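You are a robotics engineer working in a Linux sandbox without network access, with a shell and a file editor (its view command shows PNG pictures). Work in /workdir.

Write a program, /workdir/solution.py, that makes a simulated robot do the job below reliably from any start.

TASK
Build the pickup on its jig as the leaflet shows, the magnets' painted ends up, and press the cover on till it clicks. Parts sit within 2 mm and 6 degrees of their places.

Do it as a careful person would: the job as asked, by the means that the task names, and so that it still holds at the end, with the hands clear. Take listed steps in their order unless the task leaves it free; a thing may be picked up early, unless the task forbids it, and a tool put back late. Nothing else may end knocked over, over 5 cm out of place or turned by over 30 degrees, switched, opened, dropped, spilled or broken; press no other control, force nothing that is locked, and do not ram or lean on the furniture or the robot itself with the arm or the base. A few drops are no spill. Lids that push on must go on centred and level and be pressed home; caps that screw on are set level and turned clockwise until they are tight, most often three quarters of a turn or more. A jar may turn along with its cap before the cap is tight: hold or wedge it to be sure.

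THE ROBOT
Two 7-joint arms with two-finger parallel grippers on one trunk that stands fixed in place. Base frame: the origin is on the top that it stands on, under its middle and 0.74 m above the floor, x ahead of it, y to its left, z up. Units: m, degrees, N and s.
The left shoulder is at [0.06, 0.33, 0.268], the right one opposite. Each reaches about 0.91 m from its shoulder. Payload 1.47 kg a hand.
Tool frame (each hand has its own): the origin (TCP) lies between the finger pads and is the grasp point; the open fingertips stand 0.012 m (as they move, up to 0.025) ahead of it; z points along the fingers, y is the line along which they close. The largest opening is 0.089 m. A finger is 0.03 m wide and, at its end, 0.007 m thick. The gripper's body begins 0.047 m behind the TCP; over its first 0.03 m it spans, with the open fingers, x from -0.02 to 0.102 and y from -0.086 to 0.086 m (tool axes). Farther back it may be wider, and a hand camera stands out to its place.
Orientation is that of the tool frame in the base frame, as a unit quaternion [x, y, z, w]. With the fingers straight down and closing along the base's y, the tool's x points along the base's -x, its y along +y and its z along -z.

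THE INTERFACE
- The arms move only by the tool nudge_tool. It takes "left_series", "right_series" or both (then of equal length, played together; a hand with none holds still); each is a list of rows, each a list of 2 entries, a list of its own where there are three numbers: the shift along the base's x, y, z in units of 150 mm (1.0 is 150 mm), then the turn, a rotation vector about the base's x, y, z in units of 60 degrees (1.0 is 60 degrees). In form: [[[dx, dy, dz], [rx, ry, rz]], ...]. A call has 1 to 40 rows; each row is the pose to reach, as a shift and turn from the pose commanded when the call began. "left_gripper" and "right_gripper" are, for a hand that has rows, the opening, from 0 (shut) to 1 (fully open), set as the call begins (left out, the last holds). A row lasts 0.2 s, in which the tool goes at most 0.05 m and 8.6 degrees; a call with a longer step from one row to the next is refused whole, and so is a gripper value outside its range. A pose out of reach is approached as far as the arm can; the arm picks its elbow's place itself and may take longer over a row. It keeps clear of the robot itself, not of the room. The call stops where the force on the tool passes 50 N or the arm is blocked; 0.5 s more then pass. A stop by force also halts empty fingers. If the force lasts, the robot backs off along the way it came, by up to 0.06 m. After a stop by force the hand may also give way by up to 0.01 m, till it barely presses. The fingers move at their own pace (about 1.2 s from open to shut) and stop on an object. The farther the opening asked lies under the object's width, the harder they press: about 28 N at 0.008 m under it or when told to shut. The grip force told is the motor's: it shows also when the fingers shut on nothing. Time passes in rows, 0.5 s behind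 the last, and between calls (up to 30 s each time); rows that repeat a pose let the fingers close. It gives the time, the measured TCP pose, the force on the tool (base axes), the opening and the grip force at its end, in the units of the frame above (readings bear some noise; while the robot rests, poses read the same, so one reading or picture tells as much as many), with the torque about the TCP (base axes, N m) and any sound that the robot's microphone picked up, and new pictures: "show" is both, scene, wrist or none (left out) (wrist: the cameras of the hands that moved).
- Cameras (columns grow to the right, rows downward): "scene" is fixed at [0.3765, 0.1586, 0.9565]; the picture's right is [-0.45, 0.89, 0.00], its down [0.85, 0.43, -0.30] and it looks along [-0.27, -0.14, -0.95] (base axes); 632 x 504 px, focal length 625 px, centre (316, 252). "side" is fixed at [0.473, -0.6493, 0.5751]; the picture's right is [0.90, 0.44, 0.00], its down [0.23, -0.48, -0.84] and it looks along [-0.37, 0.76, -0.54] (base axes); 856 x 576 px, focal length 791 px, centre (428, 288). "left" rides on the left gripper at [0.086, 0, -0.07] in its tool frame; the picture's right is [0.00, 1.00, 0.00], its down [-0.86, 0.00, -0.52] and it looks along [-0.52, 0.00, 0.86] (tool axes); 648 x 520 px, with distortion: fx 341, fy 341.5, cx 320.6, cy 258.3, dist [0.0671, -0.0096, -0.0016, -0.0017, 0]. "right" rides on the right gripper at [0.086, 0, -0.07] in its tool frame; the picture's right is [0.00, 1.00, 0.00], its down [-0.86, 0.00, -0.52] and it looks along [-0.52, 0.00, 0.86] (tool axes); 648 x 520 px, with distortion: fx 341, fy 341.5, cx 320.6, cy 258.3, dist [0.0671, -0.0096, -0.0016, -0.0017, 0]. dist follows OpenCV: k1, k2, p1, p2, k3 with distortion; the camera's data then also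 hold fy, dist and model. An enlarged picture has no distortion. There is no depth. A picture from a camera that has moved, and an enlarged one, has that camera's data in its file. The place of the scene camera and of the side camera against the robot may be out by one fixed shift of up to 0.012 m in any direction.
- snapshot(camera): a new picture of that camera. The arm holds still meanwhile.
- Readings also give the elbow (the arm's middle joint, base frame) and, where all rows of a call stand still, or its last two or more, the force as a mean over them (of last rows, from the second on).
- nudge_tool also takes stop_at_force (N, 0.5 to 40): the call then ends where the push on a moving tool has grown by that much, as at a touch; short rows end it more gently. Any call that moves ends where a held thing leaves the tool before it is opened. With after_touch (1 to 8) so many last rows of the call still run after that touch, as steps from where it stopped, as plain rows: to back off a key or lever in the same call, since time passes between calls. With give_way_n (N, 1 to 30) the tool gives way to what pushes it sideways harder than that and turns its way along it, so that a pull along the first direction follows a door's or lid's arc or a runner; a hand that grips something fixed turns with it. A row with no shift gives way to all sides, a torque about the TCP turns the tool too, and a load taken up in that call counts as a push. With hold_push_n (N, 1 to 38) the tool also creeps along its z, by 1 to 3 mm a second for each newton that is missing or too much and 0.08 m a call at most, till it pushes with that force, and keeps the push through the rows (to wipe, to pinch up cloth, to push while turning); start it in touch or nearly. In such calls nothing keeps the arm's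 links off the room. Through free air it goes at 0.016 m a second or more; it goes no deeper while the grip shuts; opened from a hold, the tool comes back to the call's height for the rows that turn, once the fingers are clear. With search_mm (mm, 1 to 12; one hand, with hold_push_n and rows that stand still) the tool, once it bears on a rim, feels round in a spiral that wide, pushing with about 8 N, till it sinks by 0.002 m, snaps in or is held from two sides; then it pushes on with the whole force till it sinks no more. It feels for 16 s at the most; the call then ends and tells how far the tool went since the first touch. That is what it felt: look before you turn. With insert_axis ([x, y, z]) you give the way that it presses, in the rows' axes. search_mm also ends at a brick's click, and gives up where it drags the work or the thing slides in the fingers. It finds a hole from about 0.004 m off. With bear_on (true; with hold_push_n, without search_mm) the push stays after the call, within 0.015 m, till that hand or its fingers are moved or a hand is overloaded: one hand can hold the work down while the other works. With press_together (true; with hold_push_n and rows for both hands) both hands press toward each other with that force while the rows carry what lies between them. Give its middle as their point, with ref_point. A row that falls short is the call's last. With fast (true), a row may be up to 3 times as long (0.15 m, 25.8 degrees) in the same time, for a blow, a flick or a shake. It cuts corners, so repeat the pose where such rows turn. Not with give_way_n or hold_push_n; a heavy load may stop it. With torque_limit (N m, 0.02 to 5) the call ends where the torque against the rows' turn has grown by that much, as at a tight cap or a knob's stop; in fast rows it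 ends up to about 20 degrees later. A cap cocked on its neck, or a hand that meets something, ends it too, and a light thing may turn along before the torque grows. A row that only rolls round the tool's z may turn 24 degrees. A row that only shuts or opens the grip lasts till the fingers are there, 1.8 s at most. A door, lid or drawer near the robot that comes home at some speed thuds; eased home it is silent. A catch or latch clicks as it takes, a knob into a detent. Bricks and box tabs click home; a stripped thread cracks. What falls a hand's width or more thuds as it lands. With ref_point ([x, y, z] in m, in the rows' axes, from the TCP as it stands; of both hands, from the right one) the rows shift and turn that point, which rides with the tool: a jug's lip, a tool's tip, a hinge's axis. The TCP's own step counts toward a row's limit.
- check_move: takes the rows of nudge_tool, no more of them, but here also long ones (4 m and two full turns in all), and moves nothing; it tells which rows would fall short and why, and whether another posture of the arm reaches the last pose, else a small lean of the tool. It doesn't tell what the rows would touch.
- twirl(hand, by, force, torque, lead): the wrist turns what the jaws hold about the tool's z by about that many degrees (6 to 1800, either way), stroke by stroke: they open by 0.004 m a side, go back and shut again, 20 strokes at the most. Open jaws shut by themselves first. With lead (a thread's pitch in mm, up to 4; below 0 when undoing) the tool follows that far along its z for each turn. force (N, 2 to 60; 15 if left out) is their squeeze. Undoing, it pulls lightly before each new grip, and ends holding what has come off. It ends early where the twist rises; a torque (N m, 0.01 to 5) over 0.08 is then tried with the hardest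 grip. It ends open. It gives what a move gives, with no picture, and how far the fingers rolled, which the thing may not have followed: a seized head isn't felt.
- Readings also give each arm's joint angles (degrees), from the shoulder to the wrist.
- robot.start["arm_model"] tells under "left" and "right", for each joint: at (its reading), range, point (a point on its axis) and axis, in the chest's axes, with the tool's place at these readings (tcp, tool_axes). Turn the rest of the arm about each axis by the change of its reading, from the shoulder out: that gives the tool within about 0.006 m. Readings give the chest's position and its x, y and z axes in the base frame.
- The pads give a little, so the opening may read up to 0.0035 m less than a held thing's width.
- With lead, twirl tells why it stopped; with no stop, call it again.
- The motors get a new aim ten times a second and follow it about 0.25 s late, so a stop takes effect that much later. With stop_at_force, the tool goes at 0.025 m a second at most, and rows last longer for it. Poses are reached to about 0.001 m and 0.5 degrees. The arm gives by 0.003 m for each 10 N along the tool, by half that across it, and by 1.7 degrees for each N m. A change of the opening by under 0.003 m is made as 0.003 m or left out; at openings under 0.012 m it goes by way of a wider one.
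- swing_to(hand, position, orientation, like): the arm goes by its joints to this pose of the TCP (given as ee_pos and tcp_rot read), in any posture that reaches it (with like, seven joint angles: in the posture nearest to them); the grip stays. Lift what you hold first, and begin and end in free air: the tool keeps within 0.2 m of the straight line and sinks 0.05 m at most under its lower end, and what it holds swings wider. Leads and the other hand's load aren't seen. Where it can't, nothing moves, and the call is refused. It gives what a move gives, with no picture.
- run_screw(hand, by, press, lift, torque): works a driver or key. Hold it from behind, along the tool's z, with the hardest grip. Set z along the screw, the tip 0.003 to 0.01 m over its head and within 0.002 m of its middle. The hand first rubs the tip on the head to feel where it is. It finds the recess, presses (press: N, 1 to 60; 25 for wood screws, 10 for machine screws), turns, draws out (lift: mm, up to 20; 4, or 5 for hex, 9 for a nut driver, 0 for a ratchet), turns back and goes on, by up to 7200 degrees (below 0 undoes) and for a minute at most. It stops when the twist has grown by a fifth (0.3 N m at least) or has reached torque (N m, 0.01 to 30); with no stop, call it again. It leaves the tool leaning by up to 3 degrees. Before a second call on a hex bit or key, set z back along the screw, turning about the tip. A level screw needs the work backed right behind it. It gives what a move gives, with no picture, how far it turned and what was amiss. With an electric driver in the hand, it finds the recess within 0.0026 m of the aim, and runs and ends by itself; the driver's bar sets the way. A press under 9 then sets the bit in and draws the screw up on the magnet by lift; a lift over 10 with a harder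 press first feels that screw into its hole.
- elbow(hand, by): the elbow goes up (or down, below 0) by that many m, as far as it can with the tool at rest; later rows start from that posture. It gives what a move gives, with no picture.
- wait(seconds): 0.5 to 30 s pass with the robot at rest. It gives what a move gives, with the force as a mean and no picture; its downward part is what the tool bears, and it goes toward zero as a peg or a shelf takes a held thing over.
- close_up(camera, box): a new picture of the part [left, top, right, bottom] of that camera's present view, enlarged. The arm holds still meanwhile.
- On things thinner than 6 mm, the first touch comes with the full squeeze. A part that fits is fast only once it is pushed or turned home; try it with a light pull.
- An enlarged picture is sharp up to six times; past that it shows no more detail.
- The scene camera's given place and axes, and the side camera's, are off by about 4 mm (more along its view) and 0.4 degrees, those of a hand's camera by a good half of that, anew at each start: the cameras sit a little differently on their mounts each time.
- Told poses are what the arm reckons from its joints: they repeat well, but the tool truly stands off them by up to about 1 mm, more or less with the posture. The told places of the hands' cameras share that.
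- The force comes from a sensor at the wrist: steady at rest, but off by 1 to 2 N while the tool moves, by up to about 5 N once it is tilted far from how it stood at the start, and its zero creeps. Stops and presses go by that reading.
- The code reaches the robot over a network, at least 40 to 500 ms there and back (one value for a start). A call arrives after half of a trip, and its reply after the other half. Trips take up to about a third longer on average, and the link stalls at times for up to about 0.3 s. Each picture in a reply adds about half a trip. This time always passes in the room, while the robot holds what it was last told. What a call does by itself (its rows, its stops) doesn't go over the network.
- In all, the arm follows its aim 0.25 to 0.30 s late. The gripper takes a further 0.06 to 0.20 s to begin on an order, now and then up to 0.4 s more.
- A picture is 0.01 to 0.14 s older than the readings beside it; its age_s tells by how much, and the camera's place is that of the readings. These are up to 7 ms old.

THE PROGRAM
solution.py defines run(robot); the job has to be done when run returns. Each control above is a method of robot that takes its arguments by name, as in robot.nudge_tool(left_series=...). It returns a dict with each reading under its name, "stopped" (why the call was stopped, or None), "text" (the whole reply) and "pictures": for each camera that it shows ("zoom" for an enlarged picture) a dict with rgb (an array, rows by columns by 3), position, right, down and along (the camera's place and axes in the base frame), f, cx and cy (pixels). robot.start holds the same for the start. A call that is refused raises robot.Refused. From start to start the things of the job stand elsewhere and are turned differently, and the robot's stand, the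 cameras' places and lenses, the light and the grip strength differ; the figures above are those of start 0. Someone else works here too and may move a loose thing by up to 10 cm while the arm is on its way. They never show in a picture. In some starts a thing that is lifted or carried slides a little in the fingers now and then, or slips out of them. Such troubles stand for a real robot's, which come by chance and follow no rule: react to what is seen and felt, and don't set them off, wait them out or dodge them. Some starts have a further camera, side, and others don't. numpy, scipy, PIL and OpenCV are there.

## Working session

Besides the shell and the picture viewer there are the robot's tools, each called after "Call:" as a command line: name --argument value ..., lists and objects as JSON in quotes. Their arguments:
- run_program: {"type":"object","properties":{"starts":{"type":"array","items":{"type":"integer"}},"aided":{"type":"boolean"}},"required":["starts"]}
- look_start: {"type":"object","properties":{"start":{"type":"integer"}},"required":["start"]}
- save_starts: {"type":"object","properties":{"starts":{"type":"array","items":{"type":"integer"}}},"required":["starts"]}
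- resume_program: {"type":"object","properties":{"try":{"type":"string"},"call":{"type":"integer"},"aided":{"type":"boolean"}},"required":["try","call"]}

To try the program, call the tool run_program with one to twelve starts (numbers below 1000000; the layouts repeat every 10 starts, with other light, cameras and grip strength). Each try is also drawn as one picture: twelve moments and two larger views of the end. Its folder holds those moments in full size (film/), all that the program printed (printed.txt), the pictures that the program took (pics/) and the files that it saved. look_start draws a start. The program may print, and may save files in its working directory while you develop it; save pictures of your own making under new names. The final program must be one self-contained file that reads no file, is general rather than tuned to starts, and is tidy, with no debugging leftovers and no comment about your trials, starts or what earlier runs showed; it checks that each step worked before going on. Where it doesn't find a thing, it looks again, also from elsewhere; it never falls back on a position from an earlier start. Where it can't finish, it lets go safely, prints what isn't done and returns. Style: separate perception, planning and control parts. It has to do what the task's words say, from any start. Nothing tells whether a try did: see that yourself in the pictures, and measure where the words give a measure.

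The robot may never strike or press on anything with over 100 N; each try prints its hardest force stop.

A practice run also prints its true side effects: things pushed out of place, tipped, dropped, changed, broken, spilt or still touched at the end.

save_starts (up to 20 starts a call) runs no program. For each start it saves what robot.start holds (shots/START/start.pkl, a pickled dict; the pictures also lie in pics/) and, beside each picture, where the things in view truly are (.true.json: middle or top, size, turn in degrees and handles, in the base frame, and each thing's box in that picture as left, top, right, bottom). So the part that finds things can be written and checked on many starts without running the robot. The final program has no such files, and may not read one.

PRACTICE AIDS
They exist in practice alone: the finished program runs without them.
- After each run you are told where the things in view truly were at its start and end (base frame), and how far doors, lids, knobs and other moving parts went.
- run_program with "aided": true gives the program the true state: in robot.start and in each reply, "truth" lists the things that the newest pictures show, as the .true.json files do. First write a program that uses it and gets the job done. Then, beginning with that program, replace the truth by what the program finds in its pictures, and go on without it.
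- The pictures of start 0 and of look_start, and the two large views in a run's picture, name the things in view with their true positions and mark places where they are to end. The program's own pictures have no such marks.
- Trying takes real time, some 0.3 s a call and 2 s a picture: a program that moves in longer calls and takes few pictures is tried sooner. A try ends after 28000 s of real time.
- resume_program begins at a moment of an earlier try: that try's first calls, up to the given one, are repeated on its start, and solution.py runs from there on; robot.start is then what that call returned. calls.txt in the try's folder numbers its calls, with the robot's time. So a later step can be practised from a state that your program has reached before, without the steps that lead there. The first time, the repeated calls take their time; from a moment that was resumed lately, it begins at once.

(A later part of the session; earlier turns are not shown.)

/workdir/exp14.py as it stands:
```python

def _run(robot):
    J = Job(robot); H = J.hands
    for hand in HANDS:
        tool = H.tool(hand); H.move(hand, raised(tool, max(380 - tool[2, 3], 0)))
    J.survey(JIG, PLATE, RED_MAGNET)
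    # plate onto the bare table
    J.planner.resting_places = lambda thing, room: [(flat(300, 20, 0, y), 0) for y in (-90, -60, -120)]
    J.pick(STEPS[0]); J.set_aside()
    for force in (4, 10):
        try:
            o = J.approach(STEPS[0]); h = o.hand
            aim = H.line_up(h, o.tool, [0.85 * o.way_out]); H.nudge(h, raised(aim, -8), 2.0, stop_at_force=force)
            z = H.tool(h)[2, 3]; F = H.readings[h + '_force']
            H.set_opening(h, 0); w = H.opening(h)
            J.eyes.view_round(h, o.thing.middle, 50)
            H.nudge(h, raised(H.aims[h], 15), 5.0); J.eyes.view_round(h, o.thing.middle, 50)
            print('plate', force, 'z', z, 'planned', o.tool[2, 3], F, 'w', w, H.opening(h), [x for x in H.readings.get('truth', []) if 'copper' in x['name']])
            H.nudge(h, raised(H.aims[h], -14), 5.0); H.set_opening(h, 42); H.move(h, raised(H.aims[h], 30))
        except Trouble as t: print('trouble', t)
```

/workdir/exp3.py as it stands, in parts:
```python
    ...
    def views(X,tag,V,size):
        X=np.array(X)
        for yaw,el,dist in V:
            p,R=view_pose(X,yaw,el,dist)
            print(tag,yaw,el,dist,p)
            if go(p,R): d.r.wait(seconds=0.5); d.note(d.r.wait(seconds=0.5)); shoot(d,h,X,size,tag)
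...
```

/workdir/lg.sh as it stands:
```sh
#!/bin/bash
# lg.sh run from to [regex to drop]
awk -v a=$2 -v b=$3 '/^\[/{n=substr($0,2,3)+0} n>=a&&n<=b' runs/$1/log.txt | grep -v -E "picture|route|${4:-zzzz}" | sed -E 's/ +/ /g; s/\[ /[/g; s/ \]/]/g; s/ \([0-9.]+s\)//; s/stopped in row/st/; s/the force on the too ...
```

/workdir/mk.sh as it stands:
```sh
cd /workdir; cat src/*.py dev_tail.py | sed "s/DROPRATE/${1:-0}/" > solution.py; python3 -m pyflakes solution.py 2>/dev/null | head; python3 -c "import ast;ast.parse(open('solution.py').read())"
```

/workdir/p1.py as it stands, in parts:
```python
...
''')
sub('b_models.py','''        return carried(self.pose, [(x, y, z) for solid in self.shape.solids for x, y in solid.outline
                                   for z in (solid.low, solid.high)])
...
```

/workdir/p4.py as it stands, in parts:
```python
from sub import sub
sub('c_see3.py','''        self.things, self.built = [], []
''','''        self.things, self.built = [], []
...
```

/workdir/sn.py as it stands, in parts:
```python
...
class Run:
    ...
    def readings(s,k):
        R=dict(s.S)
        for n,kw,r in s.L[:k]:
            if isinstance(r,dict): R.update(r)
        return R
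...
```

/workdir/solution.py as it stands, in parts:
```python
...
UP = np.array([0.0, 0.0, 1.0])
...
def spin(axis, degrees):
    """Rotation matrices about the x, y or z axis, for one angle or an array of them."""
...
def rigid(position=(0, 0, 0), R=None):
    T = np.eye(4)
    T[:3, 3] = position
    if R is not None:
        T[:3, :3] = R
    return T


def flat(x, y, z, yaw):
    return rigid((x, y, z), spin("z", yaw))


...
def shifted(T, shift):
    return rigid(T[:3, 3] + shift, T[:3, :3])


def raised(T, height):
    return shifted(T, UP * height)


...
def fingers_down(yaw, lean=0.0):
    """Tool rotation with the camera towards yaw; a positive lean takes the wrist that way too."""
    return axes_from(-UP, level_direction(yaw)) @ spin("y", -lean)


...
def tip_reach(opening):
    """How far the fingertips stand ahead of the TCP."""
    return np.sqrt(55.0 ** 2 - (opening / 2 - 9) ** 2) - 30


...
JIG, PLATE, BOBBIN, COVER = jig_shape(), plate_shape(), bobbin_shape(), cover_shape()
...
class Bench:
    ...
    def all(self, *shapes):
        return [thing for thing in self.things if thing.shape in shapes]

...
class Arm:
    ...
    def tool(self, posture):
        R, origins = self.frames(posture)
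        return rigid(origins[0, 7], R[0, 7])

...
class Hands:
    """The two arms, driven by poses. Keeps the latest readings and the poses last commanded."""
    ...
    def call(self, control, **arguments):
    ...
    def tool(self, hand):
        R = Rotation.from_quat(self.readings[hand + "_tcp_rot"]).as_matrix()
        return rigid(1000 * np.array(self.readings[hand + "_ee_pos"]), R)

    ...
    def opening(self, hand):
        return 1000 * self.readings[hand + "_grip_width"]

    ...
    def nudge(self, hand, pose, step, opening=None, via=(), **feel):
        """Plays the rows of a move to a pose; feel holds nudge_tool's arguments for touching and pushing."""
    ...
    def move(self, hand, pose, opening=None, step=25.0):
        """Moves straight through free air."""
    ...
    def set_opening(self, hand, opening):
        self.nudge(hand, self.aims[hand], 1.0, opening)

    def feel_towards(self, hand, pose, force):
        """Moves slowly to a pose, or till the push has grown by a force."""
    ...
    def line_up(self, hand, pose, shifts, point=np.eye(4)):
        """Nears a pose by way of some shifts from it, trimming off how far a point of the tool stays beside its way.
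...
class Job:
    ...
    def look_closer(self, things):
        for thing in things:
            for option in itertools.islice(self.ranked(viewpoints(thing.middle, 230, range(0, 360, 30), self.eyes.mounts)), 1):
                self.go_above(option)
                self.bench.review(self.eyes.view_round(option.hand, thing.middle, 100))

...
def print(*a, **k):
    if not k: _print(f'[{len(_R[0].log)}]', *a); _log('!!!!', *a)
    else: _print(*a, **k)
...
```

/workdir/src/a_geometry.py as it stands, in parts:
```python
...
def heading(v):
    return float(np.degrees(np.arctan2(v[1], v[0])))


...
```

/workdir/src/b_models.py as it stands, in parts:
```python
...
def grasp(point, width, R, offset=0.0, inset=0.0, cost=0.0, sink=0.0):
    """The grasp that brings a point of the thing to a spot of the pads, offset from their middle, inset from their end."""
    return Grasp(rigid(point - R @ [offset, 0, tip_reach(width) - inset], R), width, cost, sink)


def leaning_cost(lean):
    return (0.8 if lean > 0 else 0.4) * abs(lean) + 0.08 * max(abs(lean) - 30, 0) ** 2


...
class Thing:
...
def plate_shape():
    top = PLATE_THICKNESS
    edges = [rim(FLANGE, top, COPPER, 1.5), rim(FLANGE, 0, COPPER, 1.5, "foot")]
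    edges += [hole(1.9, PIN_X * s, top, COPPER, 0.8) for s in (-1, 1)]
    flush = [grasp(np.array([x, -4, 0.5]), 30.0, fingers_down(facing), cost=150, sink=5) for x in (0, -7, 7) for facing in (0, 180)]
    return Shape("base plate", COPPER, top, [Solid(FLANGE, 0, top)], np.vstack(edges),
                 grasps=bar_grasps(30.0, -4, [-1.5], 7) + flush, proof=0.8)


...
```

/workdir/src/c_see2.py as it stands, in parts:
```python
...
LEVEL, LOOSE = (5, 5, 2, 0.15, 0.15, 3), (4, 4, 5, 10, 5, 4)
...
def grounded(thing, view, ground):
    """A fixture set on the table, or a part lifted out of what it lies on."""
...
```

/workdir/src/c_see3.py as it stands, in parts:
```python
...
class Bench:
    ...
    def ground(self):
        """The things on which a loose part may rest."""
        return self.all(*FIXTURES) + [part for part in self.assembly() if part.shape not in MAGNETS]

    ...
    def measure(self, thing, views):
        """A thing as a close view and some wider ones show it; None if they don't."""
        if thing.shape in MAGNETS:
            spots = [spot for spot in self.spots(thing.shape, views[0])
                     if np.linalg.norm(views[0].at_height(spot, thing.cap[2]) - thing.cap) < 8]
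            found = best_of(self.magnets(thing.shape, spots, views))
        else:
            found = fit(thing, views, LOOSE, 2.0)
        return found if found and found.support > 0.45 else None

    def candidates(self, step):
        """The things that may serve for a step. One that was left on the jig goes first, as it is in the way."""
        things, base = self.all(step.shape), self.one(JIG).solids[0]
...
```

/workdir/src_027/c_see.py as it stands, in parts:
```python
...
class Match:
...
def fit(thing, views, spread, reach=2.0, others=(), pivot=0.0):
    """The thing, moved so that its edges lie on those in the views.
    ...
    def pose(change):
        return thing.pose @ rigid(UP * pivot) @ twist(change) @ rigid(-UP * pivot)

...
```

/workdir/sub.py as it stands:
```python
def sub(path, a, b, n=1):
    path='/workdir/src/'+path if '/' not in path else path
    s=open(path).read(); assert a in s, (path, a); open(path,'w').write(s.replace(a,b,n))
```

```bash
cd /workdir; ./lg.sh 030_start6 24 48 "^ <|review" | cut -c1-170 | head -32; grep -n "def set_aside" -A16 src/g_job.py
```

```text
[24 75] swing r [231.5 37.7 696.2] w 40.3 F [0.1 -0.3 0.7] [64 -24 -1 82 3 75 -84] dq 1 
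[25 78] swing r [441.3 6.7 393.2] w 40.3 F [0.3 -0.3 0.4] [44 -19 -3 124 3 40 -166] dq 1 
[26 80] swing r [110.5 205.3 120.7] w 40.3 F [-0.1 -0.2 0.] [52 17 35 120 -24 37 -157] dq 2 
[27 81] nudge r [110.7 205.3 120.7] w 40.3 F [0.1 -0.2 0.4] [51 17 36 121 -24 36 -158] 
 <board [177.4 190.2 0.] y80 t0.1 s0.99/0.66 err[0.4 1.2 -4.5] tt0>
 <bobbin [181.4 188.6 10.4] y-100 t0.3 s0.99/1.00 err[-0.5 0.3 0.8] tt0>
 <base p [118.6 200.1 17.9] y-100 t1.0 s0.99/1.00 err[-0.3 0.8 0.8] tt0>
[28 81] follow_up <opt right c93 [115.8 204.3 42.5] lean12 yaw-100 g14 [49 16 36 123 -17 33 -164]>
[29 84] nudge r [116.9 204.4 120.8] w 40.3 F [0. -0.3 0.1] [47 17 38 122 -18 33 -163] 
[30 85] nudge r [115.7 203.8 64.7] w 40.3 F [0.2 0. 0.5] [51 24 32 124 -27 26 -156] 
[31 85] measure <base p [118.7 200.2 17.9] y-100 t0.3 s0.98/1.00 err[-0.2 0.9 0.7] tt0>
[31 85] follow_up <opt right c93 [115.5 204.4 42.4] lean12 yaw-100 g14 [50 16 35 123 -18 33 -162]>
[32 87] nudge r [115.9 203.9 61.2] w 40.3 F [0. -0.1 0.3] [52 24 31 124 -29 26 -155] 
[33 90] nudge r [114.7 204.6 41.9] w 40.3 F [0.2 -0.1 0.4] [55 27 28 123 -32 23 -152] stop_at_force=4 
[34 91] nudge r [114.7 204.8 42.4] w 30.0 F [0.1 0.1 0.6] [55 27 28 123 -32 24 -152] 
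[35 93] nudge r [115.5 203.9 64.6] w 30.0 F [0.1 -0.2 0.] [52 24 32 123 -29 27 -154] 
[35 93] carry None
[36 94] nudge r [115.4 204.1 120.4] w 30.0 F [0.3 -0.5 -0.2] [47 17 38 123 -21 33 -161] 
[37 95] nudge r [115.1 204.2 120.4] w 30.0 F [-0.2 -0.1 -0.1] [47 17 38 123 -21 33 -161] 
[38 97] nudge r [115.4 203.5 64.] w 30.0 F [-0.1 -0.2 0.] [53 24 31 124 -28 26 -155] 
[39 101] nudge r [115.3 205.6 42.5] w 30.0 F [0.2 0.1 0.6] [55 27 28 123 -32 24 -152] stop_at_force=4 st 14 (right hand): touch
[40 102] nudge r [115.6 204.3 42.5] w 39.9 F [0.1 0.1 0.4] [55 27 28 123 -32 23 -152] 
[41 104] nudge r [115.5 204.2 66.4] w 39.9 F [0.3 -0.2 0.3] [52 24 32 124 -29 26 -155] 
[41 104] set_aside None
[41 104] plan_pick <opt left c89 [115.5 204.4 42.4] lean12 yaw-100 g14 [170 46 -119 158 -147 -60 100]>
[42 108] nudge r [116. 204.4 121.2] w 39.9 F [0.3 -0.2 0.2] [47 17 38 122 -20 33 -161] 
[42 108] explore 5
[43 110] swing r [134. 159.7 343.2] w 39.9 F [0.6 -0.2 0.4] [44 -19 44 124 -27 49 -159] dq 2 
[44 113] swing r [64.3 74.9 675.8] w 39.9 F [0.6 -0.1 0.1] [65 -25 23 82 -12 79 -80] dq 1 
[45 115] swing r [59.9 -196.9 841.2] w 39.9 F [0.4 -0.5 0.7] [88 -30 -1 39 2 110 -1] dq 2 
[45 115] explore 9
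[46 118] swing l [387.1 96. 874.6] w 40.3 F [-0.8 -1.2 0.4] [93 -25 -26 64 -37 63 35] dq 3 
310:    def set_aside(self):
311-        """Sets a held part down, if it can where it is easier to take."""
312-        if not self.hold:
313-            return
314-        pick, grip = self.hold.pick, self.hold.grip
315-        options = [Option(pick.hand, raised(pose, 1) @ inverse(grip), cost, pick.jaws, UP * 22, Thing(pick.thing.shape, pose))
316-                   for pose, cost in self.planner.resting_places(pick.thing, self.room())]
317-        option = self.carry(options)
318-        if not option:
319-            self.hover(option := pick)
320-        self.hands.feel_towards(pick.hand, raised(self.hands.line_up(pick.hand, option.tool, [option.way_out]), -5), 4)
321-        self.bench.swap([], [option.thing])
322-        self.setting = None
323-        self.let_go()
324-
325-    # ---------------------------------------------------------------------- placing
326-
```

```bash
cd /workdir; sh mk.sh; python3 - <<'E'
s=open('exp14.py').read()
s=s.replace("flat(300, 20, 0, y)","flat(280, 20, 10, y)")
s=s.replace("    for force in (4, 10):","    J.look_closer(J.bench.all(PLATE))\n    for force in (4, 10):")
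open('exp14.py','w').write(s)
E
cat exp14.py >> solution.py
```

```text
(no output)
```

Call:
run_program --starts '[6]' --aided true

```text
start 6: the program ran to its end; ended at 203 s after 100 calls; force stops 0; side effects: none; picture: runs/031_start6/film.png
truly, at the start (base frame, m): copper base plate middle [0.115, 0.2, 0.018], turned -100.0 degrees; wound bobbin middle [0.178, 0.189, 0.017], turned -100.0 degrees; blue-tipped pole magnet middle [0.236, -0.279, 0.01], turned -100.0 degrees; blue-tipped pole magnet middle [0.136, -0.214, 0.01], turned 140.0 degrees; red-tipped pole magnet middle [0.227, -0.163, 0.011], turned 157.0 degrees; red-tipped pole magnet middle [0.141, -0.169, 0.003], turned -90.0 degrees; blue-tipped pole magnet middle [0.219, -0.194, 0.01], turned 11.0 degrees; blue-tipped pole magnet middle [0.177, -0.216, 0.02], turned 90.0 degrees; pickup cover middle [0.28, 0.139, 0.014], turned 164.0 degrees; pickup leaflet middle [0.504, 0.052, 0.133], turned -77.0 degrees; pickup jig middle [0.167, 0.03, 0.019], turned -90.0 degrees; pickup parts board middle [0.177, 0.189, 0.009], turned -100.0 degrees; magnet rack middle [0.177, -0.18, 0.009], turned -90.0 degrees; yellow patch lead middle [0.403, -0.516, 0.003]; blue patch lead middle [0.321, -0.516, 0.003]
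truly, at the end (base frame, m): copper base plate middle [0.311, 0.0, 0.001], turned -121.0 degrees; wound bobbin middle [0.178, 0.189, 0.017], turned -100.0 degrees; blue-tipped pole magnet middle [0.236, -0.279, 0.01], turned -100.0 degrees; blue-tipped pole magnet middle [0.136, -0.214, 0.01], turned 140.0 degrees; red-tipped pole magnet middle [0.227, -0.163, 0.011], turned 157.0 degrees; red-tipped pole magnet middle [0.141, -0.169, 0.003], turned -90.0 degrees; blue-tipped pole magnet middle [0.219, -0.194, 0.01], turned 11.0 degrees; blue-tipped pole magnet middle [0.177, -0.216, 0.02], turned 90.0 degrees; pickup cover middle [0.28, 0.139, 0.014], turned 164.0 degrees; pickup jig middle [0.167, 0.03, 0.019], turned -90.0 degrees; pickup leaflet middle [0.504, 0.052, 0.133], turned -77.0 degrees; pickup parts board middle [0.177, 0.189, 0.009], turned -100.0 degrees; magnet rack middle [0.177, -0.18, 0.009], turned -90.0 degrees
[68] plate 4 z 24.5 planned 25.769505934143584 [0.1, -0.5, 1.0] w 0.0 0.0 [{'name': 'copper base plate', 'centre': [0.286, 0.014, 0.001], 'size': [0.088, 0.03, 0.002], 'yaw': -120.0, 'tilt': 0, 'foot_top_z': [0.0, 0.002]}]
[96] plate 10 z 24.5 planned 25.718893221542675 [0.0, -0.1, 0.8] w 0.0 0.0 [{'name': 'copper base plate', 'centre': [0.292, 0.011, 0.001], 'size': [0.088, 0.03, 0.002], 'yaw': -120.0, 'tilt': 0, 'foot_top_z': [0.0, 0.002]}]
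[100] real 308 cpu 47 sim 202.9
```

```bash
cd /workdir; ./lg.sh 031_start6 58 70 "^ <|review|swing|explore" | cut -c1-170; python3 sn.py 031_start6 66r 68r 94r 96r
```

```text
[58 137] nudge r [272.4 14.6 121.] w 39.9 F [0. -0.3 0.5] [48 -3 11 140 0 44 -2] 
 <jig [165.3 29.8 0.] y-90 t0.1 s0.87/1.00 err[-1.7 -0.2 -1.] tt0>
 <base p [278.6 18.7 1.] y-120 t0.4 s0.99/1.00 err[0.1 -0.3 0.8] tt0>
[59 137] follow_up <opt right c190 [271.6 14.4 26.1] lean0 yaw60 g150 [57 -3 2 140 0 43 -2]>
[60 139] nudge r [271.7 14.3 120.9] w 39.9 F [0. -0.2 0.3] [48 -3 10 140 1 43 -3] 
[61 140] nudge r [271.9 13.5 48.1] w 39.9 F [0.1 -0.3 0.9] [48 7 10 143 -2 30 0] 
[62 140] measure <base p [278.9 18.6 0.7] y-120 t1.0 s0.84/1.00 err[0.4 -0.4 0.4] tt0>
[62 140] follow_up <opt right c190 [271.6 14.7 25.8] lean1 yaw60 g150 [57 -3 2 140 -1 43 0]>
[63 142] nudge r [271.6 14.9 44.5] w 39.9 F [-0.2 -0.4 0.4] [48 8 10 142 -5 30 2] 
[64 146] nudge r [271.3 14.8 24.5] w 39.9 F [0.1 -0.5 1.] [48 12 10 143 -6 26 4] stop_at_force=4 st 13 (right hand): touch
[65 148] nudge r [271.6 15.3 25.8] w 0.0 F [-0.6 0. 3.7] [48 11 10 143 -6 26 3] 
[67 149] nudge r [271. 14.7 35.5] w 0.0 F [0. -0.1 0.1] [48 10 10 143 -5 28 3] st 3 (right hand): the held thing left the tool; the commanded pose is now the measured one
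[68 149] !!!! plate 4 z 24.5 planned 25.769505934143584 [0.1, -0.5, 1.0] w 0.0 0.0 [{'name': 'copper base plate', 'centre': [0.286, 0.014, 0.001], 'size': [0.088, 0.03, 0
[69 152] nudge r [271.5 15.5 25.6] w 0.0 F [-1. -2. 9.1] [48 11 10 143 -6 26 4] 
[70 154] nudge r [271.4 15.3 25.8] w 42.2 F [0. -0.3 0.1] [48 11 10 142 -6 26 4] 
```

View /workdir/pics/a.png

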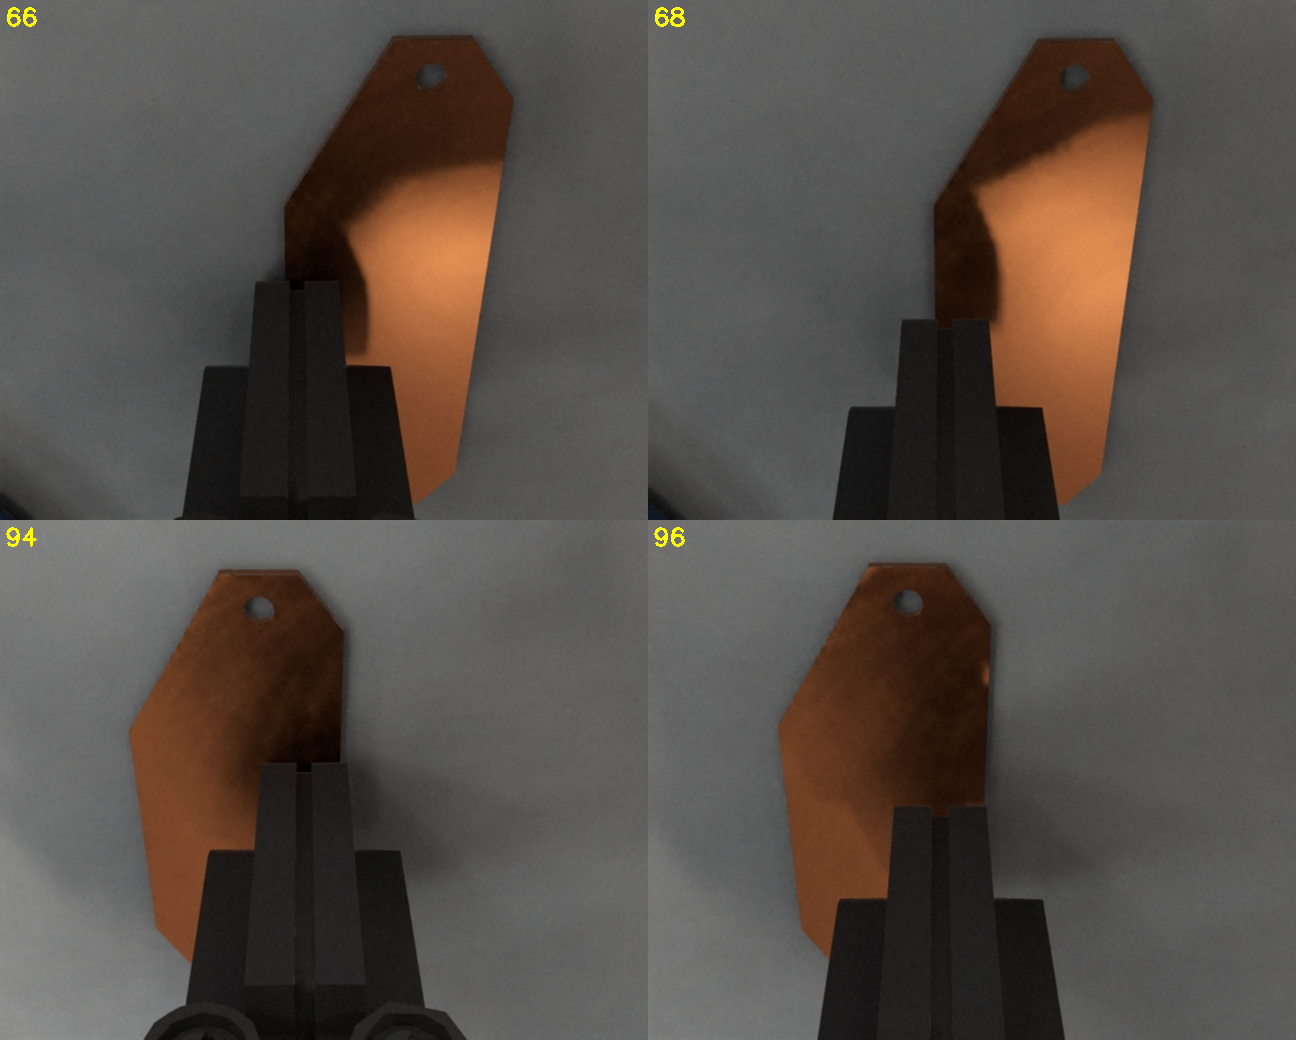

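```bash
cd /workdir; cat src/*.py > solution.py; cat >> solution.py <<'E'


def run(robot):
    H = Hands(robot); h = 'right'
    def plate():
        r = H.call('close_up', camera=h, box=[200, 200, 440, 400]); x = [x for x in r['truth'] if 'copper' in x['name']][0]
        return np.array(x['centre']) * 1e3, x['yaw'], x['tilt']
    for press, close, roll, lean in ((8, 28, 0, 0), (16, 28, 0, 0), (30, 28, 0, 0), (16, 0, 0, 0), (30, 0, 0, 0), (16, 28, 1, 0), (16, 28, -1, 0), (16, 28, 0, 10), (16, 28, 0, -10)):
        c, yaw, _ = plate()
        R = fingers_down(yaw + 180, lean) @ spin('x', roll)
        T = rigid(np.r_[c[:2], 0] - R @ [15 * np.sign(lean), 0, tip_reach(30)], R)
        H.move(h, raised(T, 12), 36)
        aim = H.line_up(h, T, [UP * 8, UP * 5])
        H.feel_towards(h, raised(aim, -6), 4); z0 = H.tool(h)[2, 3]
        H.nudge(h, raised(H.aims[h], -0.3 * press - 0.3), 2.0); cmd = raised(H.tool(h), 0)
        F1 = H.readings[h + '_force'], H.readings[h + '_ft_torque']
        H.nudge(h, H.aims[h], 1.0, close); H.call('wait', seconds=1)
        w, F2, z1 = H.opening(h), H.readings[h + '_force'], H.tool(h)[2, 3]
        H.nudge(h, raised(H.aims[h], 12 + 0.3 * press), 3.0)
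        print(press, close, roll, lean, 'z', round(z0, 1), round(z1, 1), F1, F2, 'w', round(w, 1), round(H.opening(h), 1), plate())
        H.feel_towards(h, raised(H.aims[h], -10), 4); H.set_opening(h, 38); H.move(h, raised(H.aims[h], 20))
E
```

```text
(no output)
```

Call:
resume_program --try "031_start6" --call 61 --aided true

```text
start 6: the program ran to its end; ended at 304 s after 117 calls; force stops 0; side effects: none; picture: runs/032_start6/film.png
truly, at the start (base frame, m): copper base plate middle [0.115, 0.2, 0.018], turned -100.0 degrees; wound bobbin middle [0.178, 0.189, 0.017], turned -100.0 degrees; blue-tipped pole magnet middle [0.236, -0.279, 0.01], turned -100.0 degrees; blue-tipped pole magnet middle [0.136, -0.214, 0.01], turned 140.0 degrees; red-tipped pole magnet middle [0.227, -0.163, 0.011], turned 157.0 degrees; red-tipped pole magnet middle [0.141, -0.169, 0.003], turned -90.0 degrees; blue-tipped pole magnet middle [0.219, -0.194, 0.01], turned 11.0 degrees; blue-tipped pole magnet middle [0.177, -0.216, 0.02], turned 90.0 degrees; pickup cover middle [0.28, 0.139, 0.014], turned 164.0 degrees; pickup leaflet middle [0.504, 0.052, 0.133], turned -77.0 degrees; pickup jig middle [0.167, 0.03, 0.019], turned -90.0 degrees; pickup parts board middle [0.177, 0.189, 0.009], turned -100.0 degrees; magnet rack middle [0.177, -0.18, 0.009], turned -90.0 degrees; yellow patch lead middle [0.403, -0.516, 0.003]; blue patch lead middle [0.321, -0.516, 0.003]
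truly, at the end (base frame, m): copper base plate middle [0.311, -0.003, 0.001], turned -124.0 degrees; wound bobbin middle [0.178, 0.189, 0.017], turned -100.0 degrees; blue-tipped pole magnet middle [0.236, -0.279, 0.01], turned -100.0 degrees; blue-tipped pole magnet middle [0.136, -0.214, 0.01], turned 140.0 degrees; red-tipped pole magnet middle [0.227, -0.163, 0.011], turned 157.0 degrees; red-tipped pole magnet middle [0.141, -0.169, 0.003], turned -90.0 degrees; blue-tipped pole magnet middle [0.219, -0.194, 0.01], turned 11.0 degrees; blue-tipped pole magnet middle [0.177, -0.216, 0.02], turned 90.0 degrees; pickup cover middle [0.28, 0.139, 0.014], turned 164.0 degrees; pickup jig middle [0.167, 0.03, 0.019], turned -90.0 degrees; pickup leaflet middle [0.504, 0.052, 0.133], turned -77.0 degrees; pickup parts board middle [0.177, 0.189, 0.009], turned -100.0 degrees; magnet rack middle [0.177, -0.18, 0.009], turned -90.0 degrees
8 28 0 0 z 24.6 26.2 ([-1.7, -3.1, 7.9], [-0.08, 0.02, -0.04]) [-0.8, -0.2, 8.1] w 25.8 28.1 (array([277.,  20.,   1.]), -121.0, 0)
16 28 0 0 z 24.7 25.6 ([-3.1, -4.9, 13.0], [-0.09, 0.07, -0.02]) [-1.8, -0.7, 13.9] w 27.4 28.5 (array([274.,  21.,   1.]), -121.0, 0)
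30 28 0 0 z 24.6 25.9 ([-5.3, -6.8, 22.1], [-0.2, 0.26, -0.02]) [-0.6, -0.1, 3.7] w 28.5 28.5 (array([281.,  20.,   1.]), -121.0, 0)
16 0 0 0 z 24.5 25.6 ([-2.9, -5.1, 13.1], [-0.08, 0.1, 0.0]) [0.8, -0.7, 11.8] w 0.0 0.0 (array([282.,  19.,   1.]), -122.0, 0)
30 0 0 0 z 24.8 25.5 ([-5.7, -8.6, 22.7], [-0.13, 0.15, 0.0]) [-1.3, -1.6, 20.2] w 0.0 0.0 (array([296.,   9.,   1.]), -122.0, 0)
16 28 1 0 z 25.2 26.7 ([-0.7, -4.3, 10.8], [-0.19, -0.16, -0.04]) [-0.8, -0.4, 2.8] w 27.7 28.1 (array([312.,   0.,   1.]), -123.0, 0)
16 28 -1 0 z 24.9 25.6 ([-4.0, -4.5, 11.7], [0.17, 0.21, 0.07]) [-1.0, -0.3, 10.8] w 28.9 28.1 (array([312.,  -1.,   1.]), -123.0, 0)
16 28 0 10 z 26.8 27.0 ([-3.5, -5.4, 13.6], [0.04, 0.0, 0.0]) [-2.0, -2.7, 11.7] w 29.6 29.6 (array([311.,  -2.,  12.]), -123.0, 0)
16 28 0 -10 z 26.9 27.2 ([-2.8, -4.2, 12.3], [-0.19, 0.21, 0.03]) [-2.6, -1.3, 11.0] w 29.6 29.6 (array([311.,  -3.,  12.]), -124.0, 0)
```

```bash
cd /workdir; python3 - <<'E'
s=open('solution.py').read()
a=s.index("    for press, close, roll, lean in"); b=s.index("\n",a)
s=s[:a]+"    for press, close, roll, lean in ((0, 28, 0, 10), (8, 28, 0, -10), (0, 0, 0, -10), (8, 0, 0, 10), (16, 0, 0, -10), (8, 28, 0, 5), (8, 28, 0, -20), (8, 28, 0, 20), (8, 28, 0, -32), (0, 0, 0, -20), (8, 0, 0, -20), (8, 28, 1, -12), (8, 28, -1, -12), (8, 28, 2, -12), (8, 26, 0, -12)):"+s[b:]
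s=s.replace("[15 * np.sign(lean), 0, tip_reach(30)]","[11 * np.sign(lean), 0, tip_reach(30)]")
s=s.replace("        print(press, close, roll, lean, 'z', round(z0, 1), round(z1, 1), F1, F2, 'w', round(w, 1), round(H.opening(h), 1), plate())\n","        w2 = H.opening(h); A = H.aims[h]; H.nudge(h, shifted(A, (-30, -40, 0)), 16.0); H.nudge(h, A, 16.0)\n        print(press, close, roll, lean, 'z', round(z0, 1), round(z1, 1), F1[0][2], F2[2], 'w', round(w, 1), round(w2, 1), round(H.opening(h), 1), plate())\n")
s=s.replace("raised(H.aims[h], -10), 4); H.set","raised(H.aims[h], -12), 4); H.set")
open('solution.py','w').write(s)
E
```

```text
(no output)
```

Call:
resume_program --try "031_start6" --call 61 --aided true

```text
start 6: the program ran to its end; ended at 467 s after 225 calls; force stops 0; side effects: none; picture: runs/033_start6/film.png
truly, at the start (base frame, m): copper base plate middle [0.115, 0.2, 0.018], turned -100.0 degrees; wound bobbin middle [0.178, 0.189, 0.017], turned -100.0 degrees; blue-tipped pole magnet middle [0.236, -0.279, 0.01], turned -100.0 degrees; blue-tipped pole magnet middle [0.136, -0.214, 0.01], turned 140.0 degrees; red-tipped pole magnet middle [0.227, -0.163, 0.011], turned 157.0 degrees; red-tipped pole magnet middle [0.141, -0.169, 0.003], turned -90.0 degrees; blue-tipped pole magnet middle [0.219, -0.194, 0.01], turned 11.0 degrees; blue-tipped pole magnet middle [0.177, -0.216, 0.02], turned 90.0 degrees; pickup cover middle [0.28, 0.139, 0.014], turned 164.0 degrees; pickup leaflet middle [0.504, 0.052, 0.133], turned -77.0 degrees; pickup jig middle [0.167, 0.03, 0.019], turned -90.0 degrees; pickup parts board middle [0.177, 0.189, 0.009], turned -100.0 degrees; magnet rack middle [0.177, -0.18, 0.009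], turned -90.0 degrees; yellow patch lead middle [0.403, -0.516, 0.003]; blue patch lead middle [0.321, -0.516, 0.003]
truly, at the end (base frame, m): copper base plate middle [0.257, 0.01, 0.001], turned -119.0 degrees; wound bobbin middle [0.178, 0.189, 0.017], turned -100.0 degrees; blue-tipped pole magnet middle [0.236, -0.279, 0.01], turned -100.0 degrees; blue-tipped pole magnet middle [0.136, -0.214, 0.01], turned 140.0 degrees; red-tipped pole magnet middle [0.227, -0.163, 0.011], turned 157.0 degrees; red-tipped pole magnet middle [0.141, -0.169, 0.003], turned -90.0 degrees; blue-tipped pole magnet middle [0.219, -0.194, 0.01], turned 11.0 degrees; blue-tipped pole magnet middle [0.177, -0.216, 0.02], turned 90.0 degrees; pickup cover middle [0.28, 0.139, 0.014], turned 164.0 degrees; pickup jig middle [0.167, 0.03, 0.019], turned -90.0 degrees; pickup parts board middle [0.177, 0.189, 0.009], turned -100.0 degrees; magnet rack middle [0.177, -0.18, 0.009], turned -90.0 degrees; pickup leaflet middle [0.504, 0.052, 0.133], turned -77.0 degrees
0 28 0 10 z 26.9 27.3 0.6 3.1 w 29.6 29.6 29.6 (array([274.,  21.,  12.]), -120.0, 0)
8 28 0 -10 z 26.8 27.3 7.8 6.8 w 29.6 29.6 29.6 (array([274.,  21.,  12.]), -120.0, 0)
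0 0 0 -10 z 27.0 27.5 1.1 1.9 w 29.3 29.3 29.3 (array([275.,  22.,  12.]), -119.0, 0)
8 0 0 10 z 27.1 27.2 8.2 7.0 w 29.6 29.6 29.6 (array([274.,  21.,  12.]), -120.0, 0)
16 0 0 -10 z 26.9 27.2 12.8 11.7 w 29.6 29.6 29.6 (array([273.,  21.,  12.]), -120.0, 0)
8 28 0 5 z 25.8 26.7 8.1 7.9 w 28.9 28.1 28.1 (array([274.,  20.,   1.]), -121.0, 0)
8 28 0 -20 z 28.2 28.8 8.0 6.4 w 29.6 29.6 29.6 (array([274.,  21.,  12.]), -121.0, 0)
8 28 0 20 z 28.3 28.5 8.2 7.2 w 29.6 29.6 29.6 (array([273.,  19.,  12.]), -121.0, 0)
8 28 0 -32 z 29.0 29.1 8.0 7.7 w 29.6 29.6 29.6 (array([273.,  20.,  12.]), -122.0, 0)
0 0 0 -20 z 28.3 28.8 0.6 2.0 w 29.6 29.6 29.6 (array([272.,  19.,  12.]), -122.0, 0)
8 0 0 -20 z 28.0 28.7 8.0 8.2 w 29.6 29.6 29.6 (array([272.,  20.,  12.]), -120.0, 0)
8 28 1 -12 z 27.5 28.0 8.3 7.6 w 29.3 29.3 28.1 (array([259.,   1.,   1.]), -121.0, 0)
8 28 -1 -12 z 27.4 28.1 6.6 9.3 w 28.5 28.1 28.1 (array([264.,   3.,   1.]), -120.0, 0)
8 28 2 -12 z 28.1 28.4 6.7 1.8 w 28.5 28.5 28.5 (array([258.,  10.,   1.]), -120.0, 0)
8 26 0 -12 z 27.3 27.8 8.2 7.7 w 29.6 29.6 29.6 (array([257.,  10.,  12.]), -119.0, 0)
```

```bash
cd /workdir; cat > p6.py <<'E'
from sub import sub
sub('b_models.py','''    flush = [grasp(np.array([x, -4, 0.5]), 30.0, fingers_down(facing), cost=150, sink=5) for x in (0, -7, 7) for facing in (0, 180)]
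''','''    # Where it lies flat on something, only the corners of leaning fingers get hold of its edges.
    flush = [grasp(np.array([x, -4, 1.2]), 30.0, fingers_down(facing, lean), 15 * np.sign(lean), cost=50 + abs(x) + leaning_cost(lean), sink=5)
             for x in (0, -13, 13) for facing in (0, 180) for lean in (-18, 18, -32)]
''')
sub('c_see3.py','''            found = fit(thing, views, LOOSE, 2.0)
''','''            found = fit(thing, views, LOOSE, 2.0)
            if found.tilt < 3.5:
                level = Thing(thing.shape, flat(*found.pose[:3, 3], heading(found.pose[:3, 0])))
                found = grounded(fit(level, views, (1, 1, 1, 0.01, 0.01, 1), 1.0), views[0], self.ground())
''')
E
python3 p6.py; sh mk.sh 0.45
```

```text
(no output)
```

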